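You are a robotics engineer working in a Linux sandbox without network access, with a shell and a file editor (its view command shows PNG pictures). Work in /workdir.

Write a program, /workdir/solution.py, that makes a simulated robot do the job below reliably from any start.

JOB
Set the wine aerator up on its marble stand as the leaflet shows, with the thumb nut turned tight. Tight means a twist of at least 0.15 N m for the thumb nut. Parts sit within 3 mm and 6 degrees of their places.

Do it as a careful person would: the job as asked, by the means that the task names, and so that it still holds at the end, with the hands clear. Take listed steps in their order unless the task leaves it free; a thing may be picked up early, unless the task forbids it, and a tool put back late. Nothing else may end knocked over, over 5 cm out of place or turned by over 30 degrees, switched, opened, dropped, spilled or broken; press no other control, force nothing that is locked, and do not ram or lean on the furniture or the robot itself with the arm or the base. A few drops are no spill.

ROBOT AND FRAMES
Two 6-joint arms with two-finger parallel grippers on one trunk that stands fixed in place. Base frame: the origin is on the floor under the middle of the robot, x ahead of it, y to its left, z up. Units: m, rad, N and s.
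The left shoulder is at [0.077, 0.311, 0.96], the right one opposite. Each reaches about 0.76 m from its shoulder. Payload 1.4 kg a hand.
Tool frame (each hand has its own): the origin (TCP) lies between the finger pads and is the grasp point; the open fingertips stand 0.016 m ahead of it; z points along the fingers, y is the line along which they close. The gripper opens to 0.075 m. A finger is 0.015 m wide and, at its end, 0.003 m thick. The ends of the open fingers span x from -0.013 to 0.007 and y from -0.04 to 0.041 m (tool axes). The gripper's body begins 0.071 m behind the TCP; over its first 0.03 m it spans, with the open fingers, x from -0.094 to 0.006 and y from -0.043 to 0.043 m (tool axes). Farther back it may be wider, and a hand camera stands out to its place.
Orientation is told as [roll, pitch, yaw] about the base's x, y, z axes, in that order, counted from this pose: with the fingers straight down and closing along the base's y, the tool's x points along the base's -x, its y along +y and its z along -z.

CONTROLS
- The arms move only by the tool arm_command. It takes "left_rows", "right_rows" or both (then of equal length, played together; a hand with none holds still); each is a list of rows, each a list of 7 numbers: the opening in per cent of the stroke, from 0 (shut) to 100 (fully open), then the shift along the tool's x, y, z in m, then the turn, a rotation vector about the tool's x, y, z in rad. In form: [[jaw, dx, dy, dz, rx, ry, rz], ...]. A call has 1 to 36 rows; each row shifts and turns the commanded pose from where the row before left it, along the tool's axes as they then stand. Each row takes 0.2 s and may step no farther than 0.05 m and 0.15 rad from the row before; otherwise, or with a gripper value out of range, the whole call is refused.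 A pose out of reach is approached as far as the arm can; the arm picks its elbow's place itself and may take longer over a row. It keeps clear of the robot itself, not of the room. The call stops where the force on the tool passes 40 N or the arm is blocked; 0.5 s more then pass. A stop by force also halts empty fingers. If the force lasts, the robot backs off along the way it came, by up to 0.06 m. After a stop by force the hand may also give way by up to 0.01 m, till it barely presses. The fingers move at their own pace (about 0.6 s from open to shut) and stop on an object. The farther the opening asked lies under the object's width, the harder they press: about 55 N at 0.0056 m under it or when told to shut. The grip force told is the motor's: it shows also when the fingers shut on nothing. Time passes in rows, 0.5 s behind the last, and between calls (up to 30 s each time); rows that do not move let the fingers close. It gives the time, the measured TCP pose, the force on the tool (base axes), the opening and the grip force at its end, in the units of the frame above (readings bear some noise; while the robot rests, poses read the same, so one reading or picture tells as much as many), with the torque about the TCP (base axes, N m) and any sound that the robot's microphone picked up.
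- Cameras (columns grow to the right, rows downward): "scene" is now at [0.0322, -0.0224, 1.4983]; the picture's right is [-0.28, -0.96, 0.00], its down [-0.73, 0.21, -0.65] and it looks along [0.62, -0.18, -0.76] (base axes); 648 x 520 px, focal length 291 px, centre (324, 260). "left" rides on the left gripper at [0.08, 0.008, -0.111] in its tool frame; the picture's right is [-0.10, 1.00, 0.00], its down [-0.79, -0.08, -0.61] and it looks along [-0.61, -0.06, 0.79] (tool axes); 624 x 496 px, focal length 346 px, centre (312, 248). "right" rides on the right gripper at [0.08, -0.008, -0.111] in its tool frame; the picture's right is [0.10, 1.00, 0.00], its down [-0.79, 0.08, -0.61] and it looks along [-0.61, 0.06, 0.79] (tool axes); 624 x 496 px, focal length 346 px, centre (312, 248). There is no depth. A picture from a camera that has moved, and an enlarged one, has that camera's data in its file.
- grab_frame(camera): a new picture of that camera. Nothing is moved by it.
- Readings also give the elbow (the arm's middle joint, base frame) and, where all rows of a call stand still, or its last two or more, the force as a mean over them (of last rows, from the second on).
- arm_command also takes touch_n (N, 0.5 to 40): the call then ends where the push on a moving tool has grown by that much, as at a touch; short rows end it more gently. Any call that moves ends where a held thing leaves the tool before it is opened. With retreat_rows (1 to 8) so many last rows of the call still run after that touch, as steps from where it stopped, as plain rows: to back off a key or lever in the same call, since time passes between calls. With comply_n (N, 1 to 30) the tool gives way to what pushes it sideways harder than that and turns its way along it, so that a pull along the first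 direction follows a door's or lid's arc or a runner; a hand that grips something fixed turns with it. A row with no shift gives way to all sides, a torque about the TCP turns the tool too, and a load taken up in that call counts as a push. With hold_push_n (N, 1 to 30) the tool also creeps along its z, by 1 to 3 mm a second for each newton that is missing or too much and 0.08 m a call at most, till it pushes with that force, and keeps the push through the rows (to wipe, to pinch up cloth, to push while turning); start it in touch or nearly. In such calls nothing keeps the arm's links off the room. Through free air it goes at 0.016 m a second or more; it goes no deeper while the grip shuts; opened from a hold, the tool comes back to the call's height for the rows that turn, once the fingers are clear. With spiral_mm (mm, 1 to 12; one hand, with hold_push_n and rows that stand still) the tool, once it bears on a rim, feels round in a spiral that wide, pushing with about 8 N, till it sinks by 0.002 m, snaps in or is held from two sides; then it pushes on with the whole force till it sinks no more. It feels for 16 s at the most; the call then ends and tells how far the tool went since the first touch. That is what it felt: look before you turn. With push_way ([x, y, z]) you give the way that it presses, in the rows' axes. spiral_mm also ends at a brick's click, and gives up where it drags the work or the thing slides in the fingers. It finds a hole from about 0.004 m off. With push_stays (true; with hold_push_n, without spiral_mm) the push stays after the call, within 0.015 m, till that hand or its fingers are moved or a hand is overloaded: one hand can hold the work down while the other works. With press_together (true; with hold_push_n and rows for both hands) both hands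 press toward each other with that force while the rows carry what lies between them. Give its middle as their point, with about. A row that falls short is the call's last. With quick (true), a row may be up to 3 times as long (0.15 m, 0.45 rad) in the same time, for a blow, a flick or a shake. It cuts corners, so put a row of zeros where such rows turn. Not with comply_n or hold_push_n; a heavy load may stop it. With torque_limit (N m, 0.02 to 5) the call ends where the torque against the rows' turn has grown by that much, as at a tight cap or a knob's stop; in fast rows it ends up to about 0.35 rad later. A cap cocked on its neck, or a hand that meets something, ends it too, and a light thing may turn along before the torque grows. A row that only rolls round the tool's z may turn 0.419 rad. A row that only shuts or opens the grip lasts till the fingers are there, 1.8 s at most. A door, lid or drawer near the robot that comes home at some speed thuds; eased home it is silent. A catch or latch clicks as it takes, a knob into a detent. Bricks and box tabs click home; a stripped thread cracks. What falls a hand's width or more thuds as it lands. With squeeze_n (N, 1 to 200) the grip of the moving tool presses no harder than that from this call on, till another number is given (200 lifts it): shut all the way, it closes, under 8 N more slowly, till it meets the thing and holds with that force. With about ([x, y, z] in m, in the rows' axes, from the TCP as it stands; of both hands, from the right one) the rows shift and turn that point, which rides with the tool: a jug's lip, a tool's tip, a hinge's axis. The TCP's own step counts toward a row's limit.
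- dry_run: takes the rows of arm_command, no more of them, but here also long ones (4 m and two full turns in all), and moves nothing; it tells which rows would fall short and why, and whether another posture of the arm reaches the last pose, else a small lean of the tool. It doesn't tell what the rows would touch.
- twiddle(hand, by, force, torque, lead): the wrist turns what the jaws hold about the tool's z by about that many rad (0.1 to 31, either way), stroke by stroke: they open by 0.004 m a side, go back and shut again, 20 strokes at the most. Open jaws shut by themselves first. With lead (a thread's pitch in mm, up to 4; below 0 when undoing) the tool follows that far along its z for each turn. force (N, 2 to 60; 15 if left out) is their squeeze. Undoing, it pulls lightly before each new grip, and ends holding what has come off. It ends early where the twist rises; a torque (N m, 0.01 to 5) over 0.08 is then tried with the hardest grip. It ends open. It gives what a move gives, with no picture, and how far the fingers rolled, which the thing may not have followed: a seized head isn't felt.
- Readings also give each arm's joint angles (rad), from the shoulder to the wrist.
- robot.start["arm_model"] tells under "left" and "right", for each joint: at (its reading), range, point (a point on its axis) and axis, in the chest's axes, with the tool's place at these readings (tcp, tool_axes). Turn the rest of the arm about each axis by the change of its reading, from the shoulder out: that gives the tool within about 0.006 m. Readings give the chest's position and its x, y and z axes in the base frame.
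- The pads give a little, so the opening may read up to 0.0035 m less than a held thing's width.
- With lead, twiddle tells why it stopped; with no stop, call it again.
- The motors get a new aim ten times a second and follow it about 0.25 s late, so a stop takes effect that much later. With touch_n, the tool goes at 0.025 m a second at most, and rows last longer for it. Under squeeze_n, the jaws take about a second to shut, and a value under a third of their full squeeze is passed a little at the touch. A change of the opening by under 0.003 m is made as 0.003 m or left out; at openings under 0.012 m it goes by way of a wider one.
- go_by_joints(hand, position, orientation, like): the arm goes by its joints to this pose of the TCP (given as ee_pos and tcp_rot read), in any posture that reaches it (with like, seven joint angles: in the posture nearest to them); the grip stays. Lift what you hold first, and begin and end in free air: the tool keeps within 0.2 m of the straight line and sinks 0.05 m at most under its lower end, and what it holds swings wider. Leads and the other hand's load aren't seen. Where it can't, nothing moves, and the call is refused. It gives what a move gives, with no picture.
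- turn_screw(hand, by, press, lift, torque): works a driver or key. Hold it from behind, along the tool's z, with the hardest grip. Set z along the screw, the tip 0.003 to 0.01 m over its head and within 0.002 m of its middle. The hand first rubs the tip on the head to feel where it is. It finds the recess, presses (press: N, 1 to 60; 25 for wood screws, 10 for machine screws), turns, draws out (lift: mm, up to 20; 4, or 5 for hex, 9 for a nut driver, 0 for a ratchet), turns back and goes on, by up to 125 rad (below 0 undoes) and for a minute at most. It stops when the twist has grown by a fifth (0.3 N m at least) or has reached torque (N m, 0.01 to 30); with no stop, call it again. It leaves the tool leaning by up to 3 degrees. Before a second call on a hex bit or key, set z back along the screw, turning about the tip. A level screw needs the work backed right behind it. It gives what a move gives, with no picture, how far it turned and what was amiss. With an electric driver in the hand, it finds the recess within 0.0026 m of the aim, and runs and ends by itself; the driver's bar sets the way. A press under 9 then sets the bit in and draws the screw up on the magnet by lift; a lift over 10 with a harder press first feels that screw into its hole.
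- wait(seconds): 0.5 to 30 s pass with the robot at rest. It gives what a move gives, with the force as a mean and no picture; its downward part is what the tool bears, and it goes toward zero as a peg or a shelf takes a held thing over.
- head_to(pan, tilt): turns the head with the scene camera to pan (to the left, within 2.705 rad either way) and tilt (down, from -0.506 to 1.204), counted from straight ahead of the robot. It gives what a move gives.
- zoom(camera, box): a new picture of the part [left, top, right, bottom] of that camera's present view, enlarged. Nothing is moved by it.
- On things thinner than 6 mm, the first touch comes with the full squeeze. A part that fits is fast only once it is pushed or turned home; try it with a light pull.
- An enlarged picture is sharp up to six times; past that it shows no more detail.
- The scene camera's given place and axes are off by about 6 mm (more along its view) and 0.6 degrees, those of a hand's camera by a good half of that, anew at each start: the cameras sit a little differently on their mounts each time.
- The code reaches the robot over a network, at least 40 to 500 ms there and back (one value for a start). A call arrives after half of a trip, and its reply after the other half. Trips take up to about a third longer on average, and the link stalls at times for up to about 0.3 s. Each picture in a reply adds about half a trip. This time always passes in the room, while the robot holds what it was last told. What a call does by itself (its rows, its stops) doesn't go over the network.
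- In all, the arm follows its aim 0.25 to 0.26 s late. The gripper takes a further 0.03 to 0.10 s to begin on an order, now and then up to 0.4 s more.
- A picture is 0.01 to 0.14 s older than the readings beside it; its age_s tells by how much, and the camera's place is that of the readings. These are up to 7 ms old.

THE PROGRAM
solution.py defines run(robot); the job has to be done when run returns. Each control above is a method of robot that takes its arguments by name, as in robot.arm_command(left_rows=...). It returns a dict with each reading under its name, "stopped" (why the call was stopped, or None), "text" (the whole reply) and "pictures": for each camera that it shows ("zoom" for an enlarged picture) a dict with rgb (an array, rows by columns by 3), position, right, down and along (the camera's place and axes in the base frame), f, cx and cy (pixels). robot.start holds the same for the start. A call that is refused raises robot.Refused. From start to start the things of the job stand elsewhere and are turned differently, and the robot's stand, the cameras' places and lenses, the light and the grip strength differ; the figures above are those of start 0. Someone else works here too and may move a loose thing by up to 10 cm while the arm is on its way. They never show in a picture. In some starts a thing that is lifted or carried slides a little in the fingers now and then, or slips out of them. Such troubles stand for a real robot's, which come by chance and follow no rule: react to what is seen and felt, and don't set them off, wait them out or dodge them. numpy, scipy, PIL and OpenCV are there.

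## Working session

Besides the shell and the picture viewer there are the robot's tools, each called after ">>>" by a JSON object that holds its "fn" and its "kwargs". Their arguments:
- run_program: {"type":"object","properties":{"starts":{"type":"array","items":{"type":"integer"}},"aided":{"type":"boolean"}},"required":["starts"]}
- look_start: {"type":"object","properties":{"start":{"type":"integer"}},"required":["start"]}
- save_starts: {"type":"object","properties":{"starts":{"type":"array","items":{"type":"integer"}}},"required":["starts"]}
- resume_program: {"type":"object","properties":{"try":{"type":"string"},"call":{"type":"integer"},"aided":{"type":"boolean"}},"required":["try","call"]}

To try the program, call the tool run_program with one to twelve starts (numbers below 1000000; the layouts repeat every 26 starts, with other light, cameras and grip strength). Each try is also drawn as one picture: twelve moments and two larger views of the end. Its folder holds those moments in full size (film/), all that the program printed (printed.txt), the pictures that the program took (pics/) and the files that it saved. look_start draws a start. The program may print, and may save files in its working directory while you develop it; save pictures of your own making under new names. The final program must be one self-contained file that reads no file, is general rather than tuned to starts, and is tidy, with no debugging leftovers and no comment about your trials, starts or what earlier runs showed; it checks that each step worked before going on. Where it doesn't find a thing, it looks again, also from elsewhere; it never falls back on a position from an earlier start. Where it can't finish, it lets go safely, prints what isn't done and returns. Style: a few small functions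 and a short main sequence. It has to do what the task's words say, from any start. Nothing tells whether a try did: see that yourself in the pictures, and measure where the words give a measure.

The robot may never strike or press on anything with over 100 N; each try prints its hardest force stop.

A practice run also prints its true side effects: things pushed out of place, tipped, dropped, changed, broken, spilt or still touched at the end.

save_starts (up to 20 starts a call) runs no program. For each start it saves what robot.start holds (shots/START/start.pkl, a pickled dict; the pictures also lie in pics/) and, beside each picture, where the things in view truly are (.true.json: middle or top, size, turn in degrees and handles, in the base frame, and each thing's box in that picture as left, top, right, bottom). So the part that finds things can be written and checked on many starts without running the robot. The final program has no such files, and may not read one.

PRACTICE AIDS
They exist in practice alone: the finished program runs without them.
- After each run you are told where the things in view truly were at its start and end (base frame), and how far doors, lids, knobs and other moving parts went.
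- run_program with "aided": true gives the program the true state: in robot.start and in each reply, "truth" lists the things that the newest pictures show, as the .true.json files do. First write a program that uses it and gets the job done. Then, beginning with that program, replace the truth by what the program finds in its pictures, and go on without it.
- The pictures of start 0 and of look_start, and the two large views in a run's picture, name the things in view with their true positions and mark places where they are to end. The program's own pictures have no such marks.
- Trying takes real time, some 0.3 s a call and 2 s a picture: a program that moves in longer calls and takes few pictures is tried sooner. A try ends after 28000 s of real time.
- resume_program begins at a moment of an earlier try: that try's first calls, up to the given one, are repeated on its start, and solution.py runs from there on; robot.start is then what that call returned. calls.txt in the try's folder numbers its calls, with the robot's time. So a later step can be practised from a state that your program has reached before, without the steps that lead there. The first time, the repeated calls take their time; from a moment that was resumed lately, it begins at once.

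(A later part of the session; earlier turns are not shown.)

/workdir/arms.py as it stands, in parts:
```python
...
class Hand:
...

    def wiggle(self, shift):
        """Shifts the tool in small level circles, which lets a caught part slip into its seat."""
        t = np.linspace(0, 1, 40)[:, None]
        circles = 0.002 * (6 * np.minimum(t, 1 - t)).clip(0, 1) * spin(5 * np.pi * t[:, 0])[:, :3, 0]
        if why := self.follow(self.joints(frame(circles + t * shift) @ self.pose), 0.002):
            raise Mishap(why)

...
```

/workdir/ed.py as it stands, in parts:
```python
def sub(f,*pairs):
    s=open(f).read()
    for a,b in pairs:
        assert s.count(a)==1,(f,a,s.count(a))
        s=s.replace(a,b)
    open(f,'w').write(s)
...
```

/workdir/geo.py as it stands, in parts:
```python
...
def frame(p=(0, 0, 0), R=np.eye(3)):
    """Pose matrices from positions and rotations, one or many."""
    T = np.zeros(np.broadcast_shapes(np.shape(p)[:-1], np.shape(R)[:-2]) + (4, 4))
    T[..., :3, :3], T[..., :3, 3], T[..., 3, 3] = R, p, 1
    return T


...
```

```bash
cd /workdir && cat job.py; cat harness.py stub.py ed.py tr.sh mis.sh upg.py
```

```text
from cell import *

TWIST, PITCH = 0.25, 0.00125


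# ---------------------------------------------------------------- choosing grasps

def rate(cell, hand, part, poses, rise):
    """The cost of gripping or releasing at tool poses, with a way up, a way back along the fingers and a free view."""
    ways = np.array([poses, backed(poses, .02), backed(poses), lifted(poses, rise / 2), lifted(poses, rise)])
    q, obstacles = hand.joints(ways), cell.obstacles(hand, part, cell.other(hand))
    slack, cost = hand.arm.slack(q).min(0), np.full(poses.shape[:-2], np.inf)
    near = slack > 0.04
    gaps = hand.clearances(q[:, near], part.opening, obstacles)
    sight = carry(poses[near], np.outer([.3, .45, .6, .75], hand.mount[:3, 3]))
    blind = sum(np.exp(-thing.distance(sight).min(1) / 0.015) for thing in obstacles if thing.ROCKS or thing is cell.holder)
    cost[near] = np.where(gaps.min((0, 1)) > 0.0005, np.exp(-gaps / 0.007).max(1).sum(0) + 0.5 * blind, np.inf)
    return cost + np.exp(-slack / 0.15) + 0.1 * abs(q[0, ..., 4] - np.pi / 2) + 0.1 * abs(q[0, ..., 5])


def rate_grasps(cell, hand, part, pose, spun=False):
    """The cost of each of a part's grasps when it is at a pose; if spun, at its best turn about its axis."""
    cost = rate(cell, hand, part, pose @ part.grasps, part.rise)
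    return cost.min(0) + 0 * part.grasps[..., 0, 0] if spun and part.round else cost


def free_spots(cell, part, count=25):
    """Poses in which a part could be set down on the board, clear of the other things."""
    spots = RNG.uniform([-.22, -.07, 0], [.22, .06, 0], (1500, 3))
    spots = frame(spots) @ spin(RNG.uniform(0, 2 * np.pi, len(spots))) @ frame(part.shape.middle * [-1, -1, 0])
    aboard = (abs(carry(spots, part.shape.hull)[..., :2]) < [.247, .097]).all((1, 2))
    spots = cell.board.pose @ spots[aboard]
    room = [thing.distance(carry(spots, part.shape.hull)).min(1) for thing in cell.seen if thing not in (part, cell.board)]
    return spots[np.min(room, 0) > 0.02][:count]


def plan(cell, part):
    """The best hand and grasp for taking a part to its place, and the spot for a new grasp on the way if it needs one."""
    takes = {hand: rate_grasps(cell, hand, part, part.pose) for hand in cell.hands}
    gives = {hand: rate_grasps(cell, hand, part, part.home, True) for hand in cell.hands}
    options = [(takes[hand] + gives[hand], hand, None) for hand in cell.hands]
    if min(cost.min() for cost, *_ in options) > 5 and part is not cell.aerator:
        for spot in free_spots(cell, part):
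            there = {hand: rate_grasps(cell, hand, part, spot) for hand in cell.hands}
            onward = min((there[hand] + gives[hand]).min() for hand in cell.hands)
            options += [(takes[hand] + (there[hand].min(0) if part.round else there[hand]) + onward, hand, spot)
                        for hand in cell.hands]
    cost, hand, spot = min(options, key=lambda option: option[0].min())
    if not np.isfinite(cost.min()):
        raise Mishap(f'the {part.name} cannot be gripped where it lies')
    note('plan', part.name, hand.side, cost.min(), np.unravel_index(cost.argmin(), cost.shape), spot is not None)  # dev
    return hand, part.grasps.reshape(-1, 4, 4)[cost.argmin()], spot


def best_spin(cell, hand, part, target):
    """The target, turned about its axis so that a held part is best set down at it."""
    targets = target @ spin(YAWS if part.round else YAWS[:1])
    cost = rate(cell, hand, part, targets @ inv(part.local), part.rise)
    if not np.isfinite(cost.min()):
        raise Mishap(f'the {part.name} does not lie well in the hand')
    return targets[cost.argmin()]


def stroke_of(cell, hand):
    """The grasps on the seated nut along the longest clockwise stroke that a hand can make."""
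    post = cell.nut.home
    facing = angle(UP, post[:3, 0], post[:3, 3] - hand.arm.points[0])
    kinds = grasps(facing + np.radians(np.arange(70, -71, -5)), np.radians([33, 40, 47, 54]), [0.005])
    fine = (rate(cell, hand, cell.nut, post @ kinds, 0.01) < 2.5) & (hand.arm.slack(hand.joints(post @ kinds)) > 0.2)
    runs = [run for k in range(kinds.shape[1])
            for run in np.split(kinds[:, k], 1 + np.flatnonzero(np.diff(fine[:, k])))[int(~fine[0, k])::2]]
    return max(runs, key=len, default=[])


# ---------------------------------------------------------------- handling

def approach(cell, hand, part, grasp):
    """Takes a hand, with open fingers, to a little way before a grasp."""
    if norm(offset(cell.other(hand).pose, cell.other(hand).rest)) > 0.1:
        park(cell)
    if not hand.calibrated:
        calibrate(cell, hand)
    hand.open_to(part.opening)
    hand.travel(backed(part.pose @ grasp), cell.obstacles(hand))


def measure(cell, hand, part, shift, twist):
    """Measures a loose or held part with a hand's camera, and with more care if it leans or has moved."""
    with suppress(Mishap):
        examine(cell, hand, {part: (shift, twist)})
        if part is hand.load or likelihood(part.pose) > 0.96:
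            return
    study(cell, hand, part)
    examine(cell, hand, {part: (0.002, 0.03)})


def pick(cell, part):
    """Takes a part up; gives the hand, and the spot for a new grasp if it needs one."""
    if part.local is None:
        raise Mishap(f'the {part.name} is not to be seen')
    hand, grasp, spot = plan(cell, part)
    for _ in range(3):
        approach(cell, hand, part, grasp)
        measure(cell, hand, part, 0.007, 0.15)
        near = norm(offset(hand.pose, backed(part.pose @ grasp)) * np.repeat([30, 3], 3)) < 1
        if near and rate(cell, hand, part, part.pose @ grasp[None], part.rise)[0] < 4:
            break
        hand, grasp, spot = plan(cell, part)
    for length in (0.04, 0.012):
        hand.slide(backed(part.pose @ grasp, length), within=0.002)
    examine(cell, hand, {part: (0.0015, 0.03)})
    hand.slide(part.pose @ grasp, 0.006, 0.001)
    hand.grip(0, squeeze_n=part.squeeze)
    note('gripped', hand.gap)  # dev
    if abs(hand.gap - part.width) > 0.005:
        hand.grip(part.opening)
        raise Mishap(f'the fingers missed the {part.name}')
    part.put(part.pose, hand)
    hand.load = part
    hand.slide(lifted(hand.pose, part.rise), tries=1)
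    return hand, spot


def align(cell, hand, part, shift=0.001):
    """Measures the held part against its base; gives the tool pose that has it in its place."""
    doubts = {part.base: (0.0007, 0.01), cell.stand: (shift, 5 * shift), part: (0.001, 0.03)}
    examine(cell, hand, doubts, np.r_[part.hull, carry(part.home, part.shape.hull)])
    goal = part.spun(part.home) @ inv(part.local)
    note('  left', offset(part.pose, goal @ part.local))  # dev
    return goal


def bring(cell, hand, part):
    """Brings a held part to just over the mouth of its seat; gives the tool pose that has it in its place."""
    hand.travel(lifted(best_spin(cell, hand, part, part.home), part.rise + 0.01) @ inv(part.local), cell.obstacles(hand))
    goal = align(cell, hand, part, 0.003)
    for height in part.over:
        for _ in range(3):
            hand.slide(lifted(goal, height), 0.006, 0, 1)
            goal = align(cell, hand, part)
            left = offset(part.pose, lifted(goal, height) @ part.local)
            if norm(left * [1, 1, .3, .04, .04, .04]) < (0.0012 if height == part.over[-1] else 0.002):
                break
    return goal


def insert(cell, hand, part, goal):
    """Lowers a part into its seat step by step, and wiggles it where it catches."""
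    for height in part.inside:
        hand.slide(lifted(goal, height), 0.004, 0, 1)
        for attempt in range(4):
            goal = align(cell, hand, part)
            left = offset(part.pose, lifted(goal, height) @ part.local)[:3]
            if left[2] > -0.0015 - 0.0005 * attempt:
                break
            if attempt == 3:
                raise Mishap(f'the {part.name} does not go in')
            hand.wiggle(left.clip(-0.0015, 0.0015))


def release(hand, parent=None):
    part, hand.load = hand.load, None
    part.put(part.pose, parent)
    hand.grip(part.opening)
    hand.slide(backed(hand.pose), tries=1)


def set_down(cell, hand, part, spot):
    target = best_spin(cell, hand, part, spot)
    hand.travel(lifted(target, 0.03) @ inv(part.local), cell.obstacles(hand))
    examine(cell, hand, {part: (0.001, 0.03)})
    hand.slide(part.spun(target) @ inv(part.local), 0.005, 0.002)
    release(hand)


def mount(cell, part):
    hand, spot = (part.parent, None) if part.parent in cell.hands else pick(cell, part)
    measure(cell, hand, part, 0.002, 0.05)
    if spot is not None:
        return set_down(cell, hand, part, spot)
    insert(cell, hand, part, bring(cell, hand, part))
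    release(hand, part.base)
    examine(cell, hand, {cell.stand: (0.001, 0.005), part: (0.002, 0.03)}, part.hull)
    check_seat(part)


def watch_nut(cell, hand, shift=0.001):
    """Measures the nut on its stud; gives the way that it has yet to go."""
    examine(cell, hand, {cell.stand: (shift, 5 * shift), cell.ring_arm: (0.0002, 0.01), cell.nut: (0.001, 0.005)},
            cell.nut.hull)
    return check_seat(cell.nut)


def tighten(cell):
    """Turns the nut down, stroke by stroke, till it has twice stood up to the twist."""
    nut = cell.nut
    hand, stroke = max(((hand, stroke_of(cell, hand)) for hand in cell.hands), key=lambda option: len(option[1]))
    if len(stroke) < 6:
        raise Mishap('the thumb nut is out of reach')
    sink = PITCH * np.arange(len(stroke)) / 72
    approach(cell, hand, nut, stroke[0])
    watch_nut(cell, hand, 0.003)
    hand.slide(backed(nut.pose @ stroke[0], 0.015))
    first, stops = watch_nut(cell, hand), 0
    note('stroke', hand.side, len(stroke), stroke[0])  # dev
    for count in range(900 // len(stroke)):
        hand.slide(nut.pose @ stroke[0], 0.006, 0.001)
        hand.grip(0, squeeze_n=200)
        stopped = hand.follow(hand.joints(lifted(nut.pose @ stroke, -2 * sink)), 0.025, torque_limit=TWIST)
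        hand.grip(nut.width + 0.012)
        height = watch_nut(cell, hand)
        cell.threaded |= height < min(first, nut.thread) - 0.0015
        stops = stops + 1 if stopped and 'torque' in stopped and height < 0.001 else 0
        if stops == 2:
            cell.tight, cell.ring_arm.local = True, cell.ring_arm.place
            return hand.slide(backed(hand.pose), tries=1)
        reached = np.argmin(norm(rotvec(inv(hand.pose) @ nut.pose @ stroke), axis=1))
        if why := hand.follow(hand.joints(nut.pose @ stroke[reached::-1]), 0.033):
            raise Mishap(why)
        watch_nut(cell, hand)
    raise Mishap('the thumb nut does not get tight')


def withdraw(cell, hand):
    """Takes a hand clear of the work after a mishap, with what it still holds."""
    part = hand.load
    if part and abs(hand.gap - part.width) > 0.008:
        part.parent = part.local = hand.load = None
    if hand.load:
        off = offset(part.home, part.pose)
        if norm(off[:2]) < 0.02 and off[2] < part.rise:
            hand.slide(lifted(hand.pose, part.rise - off[2]), 0.006)
    elif norm(offset(hand.pose, hand.rest)) > 0.1:
        if hand.jaw == 0:
            hand.grip(hand.gap + 0.015)
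        for goal in (backed(hand.pose, 0.04), lifted(backed(hand.pose, 0.04), 0.04)):
            if hand.arm.slack(hand.joints(goal)) > 0:
                hand.slide(goal, tries=1)


def undone(cell):
    """The steps that are left, in the leaflet's order."""
    steps = [(f'place the {part.name}', not part.mounted, partial(mount, cell, part)) for part in cell.parts]
    steps.insert(3, ('tighten the thumb nut', not cell.tight, partial(tighten, cell)))
    return [(words, step) for words, left, step in steps if left]


def run(robot):
    cell, mishaps = Cell(robot), 0
    while mishaps < 8:
        try:
            take_stock(cell)
            checkpoint(cell)  # dev
            if not undone(cell):
                return
            undone(cell)[0][1]()
        except Mishap as mishap:
            print('Trying again:', mishap)
            note('MISHAP', mishap)  # dev
            mishaps += 1
            for hand in cell.hands:
                with suppress(Mishap):
                    withdraw(cell, hand)
    with suppress(Mishap):
        park(cell)
    print('Not done:', ', '.join(words for words, _ in undone(cell)))


def checkpoint(cell): pass  # dev
"""dev only: logging robot wrapper"""
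import sys,pickle,time,os,numpy as np
try:
    import threadpoolctl; threadpoolctl.threadpool_limits(1)
except Exception: pass
np.set_printoptions(precision=4,suppress=True,linewidth=170)
MINE=('marble aerator stand','drip cup','ring arm','wine aerator','sediment sieve','thumb nut')
class Rec:
    def __init__(s,robot):
        s.r=robot; s.start=robot.start; s.Refused=robot.Refused; s.n=0; s.last=dict(robot.start); s.truth={}; s.t0=time.time()
        s._add('start',{},robot.start)
    def _add(s,n,k,r):
        e={a:b for a,b in r.items() if a!='pictures'}
        e['pictures']={a:{x:y for x,y in p.items() if x!='rgb'} for a,p in r.get('pictures',{}).items()}
        e['call']=n;e['args']=k;e['n']=s.n;e['tag']=''
        s.last.update({a:b for a,b in r.items() if a!='pictures'})
        for t in r.get('truth') or []:
            o=s.truth.get(t['name'])
            if o and t['name'] in MINE and s.n and np.linalg.norm(np.subtract(o['centre'],t['centre']))>0.0035: note('  TRUE',t['name'],o['centre'],'->',t['centre'],'yaw',t['yaw'],'tilt',t['tilt'])
            s.truth[t['name']]=t
        e['state']={a:b for a,b in s.last.items() if a not in('text','arm_model','pictures','truth')}
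        with open('log.pkl','ab') as f: pickle.dump(e,f)
    def __getattr__(s,n):
        if n.startswith('__'): raise AttributeError(n)
        def f(**k):
            r=getattr(s.r,n)(**k); s.n+=1; s._add(n,k,r)
            return r
        return f
    def __reduce__(s): return (type(None),())

import cv2, traceback
LOG=[None]; ROBOT=[None]
def fmt(a):
    if isinstance(a,np.ndarray):
        if a.shape==(4,4): return f"p{(a[:3,3]*1000).round(1)} yaw{np.degrees(np.arctan2(a[1,0],a[0,0])):.1f} tilt{np.degrees(np.arccos(np.clip(a[2,2],-1,1))):.1f}"
        if a.shape==(6,): return f"{(a[:3]*1000).round(1)}mm {np.degrees(a[3:]).round(1)}deg"
    if isinstance(a,(float,np.floating)): return f"{a:.4g}"
    if isinstance(a,tuple): return '('+','.join(fmt(x) for x in a)+')'
    return str(a)
def note(*a):
    r=ROBOT[0]
    with open('trace.txt','a') as f: f.write((f"[{r.n} {r.last.get('time_s',0):.0f}s] " if isinstance(r,Rec) else '')+' '.join(fmt(x) for x in a)+'\n')
def install(job,robot,overlays=True):
    """patch logging into the program's modules"""
    import seeing,viz,arms,cell
    ROBOT[0]=robot; job.note=cell.note=seeing.note=note; os.makedirs('ov',exist_ok=True)
    def checkpoint(c):
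        truth_error(c); save(f'{robot.n}',c); note('   real',round(time.time()-robot.t0),'cpu',round(time.process_time()))
    job.checkpoint=checkpoint
    if hasattr(seeing.Look,'_fit'): return
    seeing.Look._fit=seeing.Look.fit
    init=seeing.Look.__init__
    def snap(s,c,eye,view,doubts):
        with open(f'ov/{getattr(ROBOT[0],"n",0):04d}.pkl','wb') as f:
            Small(f).dump((c,eye,doubts,view.f,view.centre,view.guess,cv2.imencode('.jpg',view.rgb,[1,97])[1].tobytes()))
        init(s,c,eye,view,doubts)
    seeing.Look.__init__=snap
    def fit(s,*more):
        r=s._fit(*more); n=getattr(ROBOT[0],'n',0)
        txt=' '.join(f"{t.name.split()[-1]}{seeing.share([o for o in s.found if o.body in s.family(t)]):.2f}" for t in s.doubts)
        note('    fit',s.eye.side,f'x{s.view.f/s.eye.lens["f"]:.1f}',txt,'sway',s.sway.scale@s.sway.x,'MISSED' if r else '')
        if overlays:
            cv2.imwrite(f'ov/{n:04d}.jpg',viz.overlay(s.view,list(s.bodies.values()),s.scene,text=f'{n} '+txt)[:,:,::-1])
        return r
    seeing.Look.fit=fit
    arms.Hand._command=arms.Hand.command
    def command(s,moves,**k):
        why=s._command(moves,**k); L=ROBOT[0].last
        note('      move',s.side,len(moves),'d',np.sum(moves,0),'F',np.array(L[s.side+'_force']),'T',np.array(L[s.side+'_torque']),'gap',s.gap,why or '')
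        return why
    arms.Hand.command=command
class P(pickle.Pickler):
    def persistent_id(s,o):
        import parts
        if isinstance(o,Rec): return 'robot'
        if isinstance(o,parts.Shape):
            for k,v in vars(parts).items():
                if v is o: return k
class Small(P):
    def persistent_id(s,o):
        if isinstance(o,np.ndarray) and o.size>600: return 'robot'
        return P.persistent_id(s,o)
def load_look(path):
    import geo
    c,eye,doubts,f,centre,guess,jpg=U(open(path,'rb')).load()
    return c,eye,geo.View(dict(rgb=cv2.imdecode(np.frombuffer(jpg,np.uint8),1),f=f,cx=centre[0]+.5,cy=centre[1]+.5),guess),doubts
class U(pickle.Unpickler):
    def persistent_load(s,k):
        import parts
        return ROBOT[0] if k=='robot' else getattr(parts,k)
def save(name,*state):
    with open(f'ck_{name}.pkl','wb') as f: P(f).dump((ROBOT[0].n,state))
    note('CHECKPOINT',name,'call',ROBOT[0].n)
def restore(path):
    n,state=U(open(path,'rb')).load(); ROBOT[0].n=n
    return state
def truth_error(cell):
    import json
    N={'stand':'marble aerator stand','sieve':'sediment sieve','aerator':'wine aerator'}
    T=ROBOT[0].truth; out=[]
    if N['stand'] not in T: return
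    d0=cell.stand.middle-T[N['stand']]['centre']
    for p in cell.parts:
        t=T.get(N.get(p.name,p.name))
        if t and p.local is not None: out.append(f"{p.name.split()[-1]}{((p.middle-t['centre']-d0)*1000).round().astype(int)}")
    note('vs truth: stand',(d0*1000).round(),*out)
import sys; sys.path.insert(0,'/workdir')
import job, harness, traceback
def run(robot):
    robot=harness.Rec(robot); harness.install(job,robot)
    try: job.run(robot)
    except Exception: harness.note(traceback.format_exc()); print(traceback.format_exc()[-300:])
def sub(f,*pairs):
    s=open(f).read()
    for a,b in pairs:
        assert s.count(a)==1,(f,a,s.count(a))
        s=s.replace(a,b)
    open(f,'w').write(s)
def cut(f,a,b,new):
    s=open(f).read(); i=s.index(a); j=s.index(b,i) if b else len(s)
    open(f,'w').write(s[:i]+new+s[j:])
#!/bin/bash
# tr.sh run_start from to [m]: compact trace between two call numbers (m = with moves)
f=$(ls -d /workdir/runs/$1)/trace.txt
awk -v a=$2 -v b=$3 '{n=substr($1,2)+0; if(n>=a&&n<=b) print}' $f | { if [ "$4" = m ]; then cat; else grep -v "      move"; fi; } | grep -v "CHECKPOINT\| real " | sed 's/ sway \[0. 0. 0.\]mm \[0. 0. 0.\]deg//; s/  */ /g; s/\[ /[/g; s/ \]/]/g; s/ [0-9]*s\]/]/' | cut -c1-170
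#!/bin/bash
# mis.sh run: mishaps, escalations and stops of each start
for d in /workdir/runs/$1_start*; do echo "== $(basename $d)"; grep "MISHAP\|MISSED\|stopped\|Traceback\|Error" $d/trace.txt | sed 's/sway.*deg//; s/move \(left\|right\).*gap/gap/; s/  */ /g' | cut -c1-${2:-130}; done
def upgrade(cell,robot):
    """dev: copy the state of an old checkpoint into a fresh Cell"""
    import job
    for old,new in zip(cell.parts,fresh(cell,robot).parts):
        for k,v in vars(new).items():
            if k not in('parent','local','base'): setattr(old,k,v)
    for h in cell.hands: h.read(robot.start)
    return cell
def fresh(cell,robot):
    import job,pickle
    class R: start=pickle.load(open('/workdir/shots/0/start.pkl','rb'))
    return job.Cell(R)
```

View /workdir/start0/pics/000_scene.png

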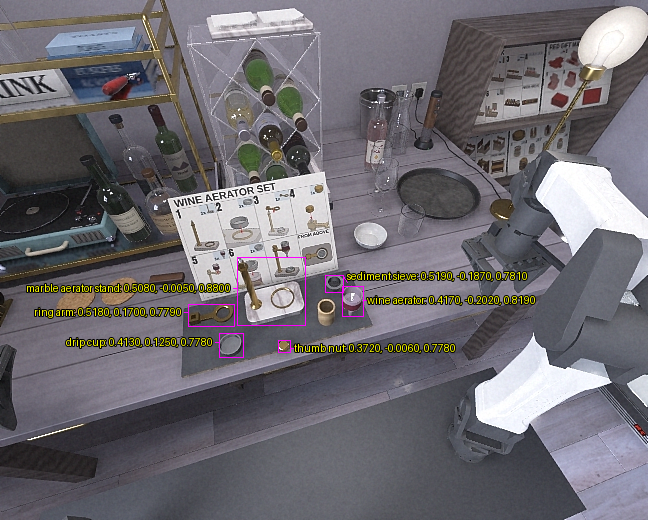

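```bash
cd /workdir && ls runs runs/016_start0 | head -80; cat solution.py; nproc; free -g
```

```text
runs:
001_start0
003_start0
004_start0
005_start0
006_start0
007_start0
008_start0
008_start1
008_start10
008_start11
008_start2
008_start3
008_start4
008_start5
008_start6
008_start7
008_start8
008_start9
009_start0
010_start0
011_start0
012_start0
013_start0
014_start0
015_start0
016_start0
016_start1
016_start2
016_start4
017_start4

runs/016_start0:
calls.txt
ck_117.pkl
ck_13.pkl
ck_277.pkl
ck_313.pkl
ck_339.pkl
ck_50.pkl
ck_86.pkl
film
film.png
log.pkl
ov
pics
printed.txt
solution.py
trace.txt
import sys; sys.path.insert(0,'/workdir')
import job, harness, traceback, upg
from job import *
from harness import note
def run(robot):
    robot=harness.Rec(robot); harness.install(job,robot)
    try:
        cell=upg.upgrade(harness.restore('/workdir/runs/016_start4/ck_78.pkl')[0],robot)
        part=cell.ring_arm; hand=part.parent
        for k in range(12):
            note('TRIAL',k)
            try:
                goal=bring(cell,hand,part)
                insert(cell,hand,part,frame(np.r_[RNG.normal(size=2)*0.0006*(k>=6),0])@goal); note('RESULT in')
            except Mishap as e: note('RESULT',e)
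            off=offset(part.home,part.pose); hand.slide(lifted(hand.pose,0.05-off[2]),0.006)
    except Exception: harness.note(traceback.format_exc()); print(traceback.format_exc()[-300:])
2
               total        used        free      shared  buff/cache   available
Mem:               3           0           3           0           0           3
Swap:              0           0           0
```

```bash
cd /workdir && grep -v "fit \|move " runs/017_start4/trace.txt | sed 's/  */ /g; s/\[ /[/g; s/ \]/]/g; s/ [0-9]*s\]/]/' | cut -c1-90 | head -150
```

```text
[78] TRIAL 0
[79] TRUE ring arm [0.435, 0.105, 0.831] -> [0.532, -0.033, 1.024] yaw -45 tilt 1
[80] left [4.3 4.4 -54.6]mm [-0.5 0.5 0.3]deg
[81] TRUE ring arm [0.532, -0.033, 1.024] -> [0.537, -0.028, 1.003] yaw -45 tilt 1
[82] left [0.4 -0.1 -34.3]mm [-0.1 -0.8 -0.1]deg
[83] TRUE ring arm [0.537, -0.028, 1.003] -> [0.536, -0.028, 0.989] yaw -45 tilt 1
[84] left [0.8 -0.5 -20.6]mm [0.1 -0.8 -0.1]deg
[86] left [0.5 -0.7 -21.9]mm [0.2 -0.3 -0.1]deg
[87] TRUE ring arm [0.537, -0.027, 0.99] -> [0.536, -0.028, 0.985] yaw -45 tilt 0
[88] left [0.5 -0.3 -16.7]mm [-0.1 0.3 -0.]deg
[90] left [0.5 -0.2 -16.5]mm [-0.2 0.5 -0.1]deg
[92] left [0.4 -0.3 -16.3]mm [-0.4 0.6 -0.1]deg
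[94] left [0.3 -0.2 -16.1]mm [-0.7 0.7 -0.3]deg
[94] RESULT the ring arm does not go in
[95] TRUE ring arm [0.538, -0.027, 0.985] -> [0.539, -0.027, 1.015] yaw -45 tilt 1
[95] TRIAL 1
[96] TRUE ring arm [0.539, -0.027, 1.015] -> [0.538, -0.031, 1.023] yaw -46 tilt 1
[97] left [-1.8 2.9 -54.]mm [0.5 -0.4 0.8]deg
[98] TRUE ring arm [0.539, -0.031, 1.023] -> [0.538, -0.027, 1.0] yaw -45 tilt 1
[99] left [-0.5 -0.5 -31.5]mm [0.3 -0.5 -0.2]deg
[100] TRUE ring arm [0.538, -0.027, 1.0] -> [0.537, -0.028, 0.991] yaw -45 tilt 0
[101] left [1. 0.4 -22.8]mm [0. -0.1 -0.2]deg
[102] TRUE ring arm [0.537, -0.028, 0.991] -> [0.537, -0.028, 0.986] yaw -45 tilt 1
[103] left [0.1 -0. -16.6]mm [-0.2 0.5 -0.2]deg
[104] TRUE ring arm [0.537, -0.028, 0.986] -> [0.537, -0.028, 0.982] yaw -45 tilt 0
[105] left [0.6 0.6 -13.]mm [0.2 0.3 -0.1]deg
[106] TRUE ring arm [0.537, -0.028, 0.982] -> [0.537, -0.028, 0.97] yaw -45 tilt 0
[107] left [0.3 0.3 -0.2]mm [0.3 0.2 -0.1]deg
[107] RESULT in
[108] TRUE ring arm [0.537, -0.028, 0.969] -> [0.539, -0.026, 1.021] yaw -45 tilt 1
[108] TRIAL 2
[109] TRUE ring arm [0.539, -0.026, 1.021] -> [0.538, -0.026, 1.027] yaw -45 tilt 1
[110] left [-0.9 -1.6 -57.5]mm [-0.2 0.3 -0.2]deg
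[111] TRUE ring arm [0.538, -0.026, 1.027] -> [0.535, -0.029, 0.997] yaw -45 tilt 1
[112] left [3.3 1.2 -28.8]mm [0.6 -1. -0.3]deg
[113] TRUE ring arm [0.535, -0.029, 0.997] -> [0.538, -0.027, 1.005] yaw -45 tilt 0
[114] left [-0.2 -0.7 -36.2]mm [0.1 -0.1 -0.2]deg
[115] TRUE ring arm [0.538, -0.027, 1.005] -> [0.536, -0.028, 0.992] yaw -45 tilt 0
[116] left [1.3 0.6 -23.8]mm [-0.1 0.1 0.1]deg
[117] TRUE ring arm [0.536, -0.028, 0.992] -> [0.538, -0.027, 0.995] yaw -45 tilt 1
[118] left [-0.8 -0.8 -26.1]mm [-0.4 0.3 0.1]deg
[120] left [-0.4 -0.6 -24.1]mm [-0.2 0.2 0.1]deg
[121] TRUE ring arm [0.537, -0.028, 0.993] -> [0.537, -0.028, 0.982] yaw -45 tilt 0
[122] left [0.7 0.5 -12.6]mm [-0. -0.2 0.1]deg
[123] TRUE ring arm [0.537, -0.028, 0.981] -> [0.537, -0.028, 0.969] yaw -45 tilt 0
[124] left [0.1 0.2 -0.1]mm [0.1 -0.3 0.]deg
[124] RESULT in
[125] TRUE ring arm [0.537, -0.028, 0.969] -> [0.539, -0.027, 1.019] yaw -45 tilt 0
[125] TRIAL 3
[126] TRUE ring arm [0.539, -0.027, 1.019] -> [0.536, -0.029, 1.018] yaw -44 tilt 1
[127] left [2.2 1.5 -49.]mm [1. -0.9 -0.6]deg
[128] TRUE ring arm [0.536, -0.029, 1.018] -> [0.539, -0.028, 1.005] yaw -45 tilt 0
[129] left [-1.8 -0.4 -35.8]mm [0. 0.2 0.1]deg
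[130] TRUE ring arm [0.539, -0.028, 1.005] -> [0.538, -0.028, 0.993] yaw -45 tilt 0
[131] left [-0.2 0.6 -24.2]mm [0. 0.1 0.1]deg
[132] TRUE ring arm [0.538, -0.028, 0.993] -> [0.537, -0.028, 0.982] yaw -45 tilt 0
[133] left [0.4 0.7 -13.3]mm [-0. 0.2 0.1]deg
[134] TRUE ring arm [0.537, -0.028, 0.982] -> [0.537, -0.028, 0.971] yaw -45 tilt 0
[135] left [0.2 0.4 -2.4]mm [-0.1 0.3 -0.1]deg
[137] left [0.3 0.3 -0.1]mm [0.1 -0. 0.1]deg
[137] RESULT in
[138] TRUE ring arm [0.537, -0.028, 0.969] -> [0.538, -0.027, 1.02] yaw -45 tilt 1
[138] TRIAL 4
[140] left [-0.7 -2.3 -53.9]mm [-0.3 -0.7 0.2]deg
[141] TRUE ring arm [0.538, -0.026, 1.022] -> [0.535, -0.029, 1.001] yaw -45 tilt 1
[142] left [2.7 1.8 -32.1]mm [0.2 -0.6 -0.]deg
[143] TRUE ring arm [0.535, -0.029, 1.001] -> [0.537, -0.029, 1.006] yaw -45 tilt 0
[144] left [-0.2 1. -36.4]mm [0.1 0.3 -0.]deg
[145] TRUE ring arm [0.537, -0.029, 1.006] -> [0.539, -0.028, 0.995] yaw -45 tilt 1
[146] left [-1.7 0.1 -25.5]mm [-0.1 0.5 0.]deg
[148] left [-1.4 0.3 -24.2]mm [-0.1 0.4 0.1]deg
[150] left [-0.7 0.6 -23.6]mm [0.1 0.2 -0.1]deg
[151] TRUE ring arm [0.538, -0.028, 0.992] -> [0.537, -0.028, 0.982] yaw -45 tilt 0
[152] left [0.7 0.5 -13.2]mm [0.3 -0.1 -0.]deg
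[153] TRUE ring arm [0.537, -0.028, 0.982] -> [0.537, -0.028, 0.97] yaw -45 tilt 1
[154] left [0.5 0.4 -0.7]mm [0.5 -0.1 0.1]deg
[154] RESULT in
[155] TRUE ring arm [0.537, -0.028, 0.97] -> [0.537, -0.027, 1.017] yaw -45 tilt 0
[155] TRIAL 5
[156] TRUE ring arm [0.537, -0.027, 1.017] -> [0.534, -0.026, 1.025] yaw -45 tilt 1
[157] left [3. -1.7 -56.5]mm [-0.5 -0.4 0.1]deg
[158] TRUE ring arm [0.534, -0.026, 1.025] -> [0.536, -0.026, 1.002] yaw -45 tilt 0
[159] left [1.3 -1.3 -33.1]mm [-0. -0.5 -0.1]deg
[160] TRUE ring arm [0.536, -0.026, 1.002] -> [0.538, -0.029, 0.99] yaw -45 tilt 1
[161] left [0.1 1.3 -21.]mm [0.5 -0.3 -0.1]deg
[163] left [-0.9 0.7 -21.8]mm [0.2 0.2 -0.1]deg
[165] left [-1.3 0.5 -22.6]mm [0.1 0.3 -0.1]deg
[166] TRUE ring arm [0.539, -0.028, 0.991] -> [0.537, -0.028, 0.984] yaw -45 tilt 0
[167] left [0.3 0.7 -15.7]mm [-0.1 0.2 -0.]deg
[169] left [0.5 0.8 -13.7]mm [-0.1 -0.3 -0.]deg
[170] TRUE ring arm [0.537, -0.028, 0.982] -> [0.537, -0.028, 0.97] yaw -45 tilt 0
[171] left [0.5 0.3 -1.4]mm [0. -0.3 -0.1]deg
[171] RESULT in
[172] TRUE ring arm [0.537, -0.028, 0.97] -> [0.539, -0.026, 1.019] yaw -45 tilt 1
[172] TRIAL 6
[173] TRUE ring arm [0.539, -0.026, 1.019] -> [0.534, -0.026, 1.025] yaw -46 tilt 1
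[174] left [2.9 -1.9 -55.8]mm [0.4 -0.5 0.5]deg
[175] TRUE ring arm [0.534, -0.026, 1.025] -> [0.538, -0.028, 1.0] yaw -45 tilt 1
[176] left [-0. 0.4 -31.4]mm [0.2 -0.6 -0.]deg
[177] TRUE ring arm [0.538, -0.028, 1.0] -> [0.538, -0.028, 0.99] yaw -45 tilt 0
[178] left [0.1 0.8 -22.]mm [0. -0.1 -0.]deg
[179] TRUE ring arm [0.538, -0.028, 0.99] -> [0.538, -0.028, 0.986] yaw -45 tilt 1
[180] left [-0.9 -0. -17.5]mm [-0.3 0.4 -0.]deg
[182] left [-0.2 0.4 -16.1]mm [-0.4 0.6 -0.1]deg
[183] TRUE ring arm [0.538, -0.028, 0.985] -> [0.537, -0.028, 0.981] yaw -45 tilt 0
[184] left [0.8 0.9 -12.3]mm [-0.2 0.4 -0.2]deg
[185] TRUE ring arm [0.537, -0.028, 0.981] -> [0.538, -0.028, 0.971] yaw -45 tilt 0
[186] left [0.4 0.4 -1.6]mm [0.2 -0. -0.2]deg
[188] left [0.4 0.3 -0.2]mm [0.2 -0.4 -0.2]deg
[188] RESULT in
[189] TRUE ring arm [0.538, -0.027, 0.969] -> [0.54, -0.026, 1.018] yaw -45 tilt 1
[189] TRIAL 7
[190] TRUE ring arm [0.54, -0.026, 1.018] -> [0.54, -0.026, 1.029] yaw -45 tilt 1
[191] left [-2.8 -2. -59.9]mm [0.4 0.5 0.2]deg
[192] TRUE ring arm [0.54, -0.026, 1.029] -> [0.535, -0.028, 0.997] yaw -45 tilt 1
[193] left [3.5 1.1 -28.2]mm [0.5 -0.8 0.]deg
[194] TRUE ring arm [0.535, -0.028, 0.997] -> [0.537, -0.026, 1.003] yaw -45 tilt 0
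[195] left [1. -0.9 -34.4]mm [-0.3 -0.2 -0.1]deg
[196] TRUE ring arm [0.537, -0.026, 1.003] -> [0.537, -0.027, 0.992] yaw -45 tilt 0
[197] left [1. -0.2 -23.9]mm [-0.2 -0.2 -0.]deg
[198] TRUE ring arm [0.537, -0.027, 0.992] -> [0.539, -0.026, 0.987] yaw -45 tilt 1
[199] left [-0.8 -1.3 -18.6]mm [-0.4 0.3 -0.1]deg
[201] left [-0.7 -1.1 -18.5]mm [-0.7 0.6 -0.]deg
[203] left [-1. 0.6 -17.5]mm [-0.9 0.6 -0.2]deg
[205] left [-1. 0.5 -17.3]mm [-0.9 1. -0.1]deg
[205] RESULT the ring arm does not go in
[206] TRUE ring arm [0.539, -0.028, 0.986] -> [0.539, -0.028, 1.015] yaw -45 tilt 1
[206] TRIAL 8
[207] TRUE ring arm [0.539, -0.028, 1.015] -> [0.539, -0.029, 1.023] yaw -45 tilt 1
[208] left [-1. 1.8 -53.9]mm [0.9 0.3 0.1]deg
[209] TRUE ring arm [0.539, -0.029, 1.023] -> [0.536, -0.027, 1.0] yaw -45 tilt 1
[210] left [2.5 -0.2 -31.1]mm [0.4 -0.7 -0.2]deg
[211] TRUE ring arm [0.536, -0.027, 1.0] -> [0.537, -0.025, 1.003] yaw -45 tilt 0
[212] left [1.2 -1.2 -34.2]mm [-0.2 0. -0.2]deg
[213] TRUE ring arm [0.537, -0.025, 1.003] -> [0.538, -0.026, 0.996] yaw -45 tilt 0
[214] left [-0.3 -1.4 -26.6]mm [-0.2 0. -0.1]deg
[215] TRUE ring arm [0.538, -0.026, 0.995] -> [0.538, -0.027, 0.991] yaw -46 tilt 0
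[216] left [0.1 0.2 -22.4]mm [-0. -0.2 0.2]deg
[217] TRUE ring arm [0.538, -0.027, 0.991] -> [0.538, -0.027, 0.985] yaw -46 tilt 0
[218] left [-0. 0.3 -16.1]mm [-0.1 0. 0.2]deg
[219] TRUE ring arm [0.538, -0.027, 0.985] -> [0.538, -0.027, 0.979] yaw -46 tilt 0
[220] left [0.5 1. -10.3]mm [0.1 -0.2 0.2]deg
[221] TRUE ring arm [0.538, -0.027, 0.978] -> [0.538, -0.027, 0.97] yaw -46 tilt 0
[222] left [0.2 0.6 -1.6]mm [0.1 -0.2 0.1]deg
[224] left [0.1 0.1 -0.1]mm [-0. -0.3 0.]deg
[224] RESULT in
[225] TRUE ring arm [0.539, -0.027, 0.969] -> [0.541, -0.026, 1.018] yaw -46 tilt 1
[225] TRIAL 9
[226] TRUE ring arm [0.541, -0.026, 1.018] -> [0.54, -0.03, 1.025] yaw -46 tilt 0
[227] left [-1.7 2.7 -55.9]mm [0.2 0.3 0.4]deg
```

```bash
cd /workdir && python - <<'E'
from ed import sub
sub('arms.py',("def wiggle(self, shift):","def wiggle(self, shift, radius):"),
 ("circles = 0.002 * (6","circles = radius * (6"),
 ("frame(circles + t * shift) @ self.pose), 0.002):","frame(circles + t * shift) @ self.pose), radius):"))
sub('job.py',("hand.wiggle(left.clip(-0.0015, 0.0015))","hand.wiggle((left * [.5, .5, 1]).clip(-0.001, 0.001), 0.002 + 0.001 * attempt)"),
 ("for attempt in range(4):\n            goal = align","for attempt in range(5):\n            goal = align"),
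 ("if left[2] > -0.0015 - 0.0005 * attempt:","if left[2] > -0.0015 - 0.0004 * attempt:"),
 ("if attempt == 3:","if attempt == 4:"))
E
cp stub.py solution.py; python -c "import job"
```

```text
(no output)
```

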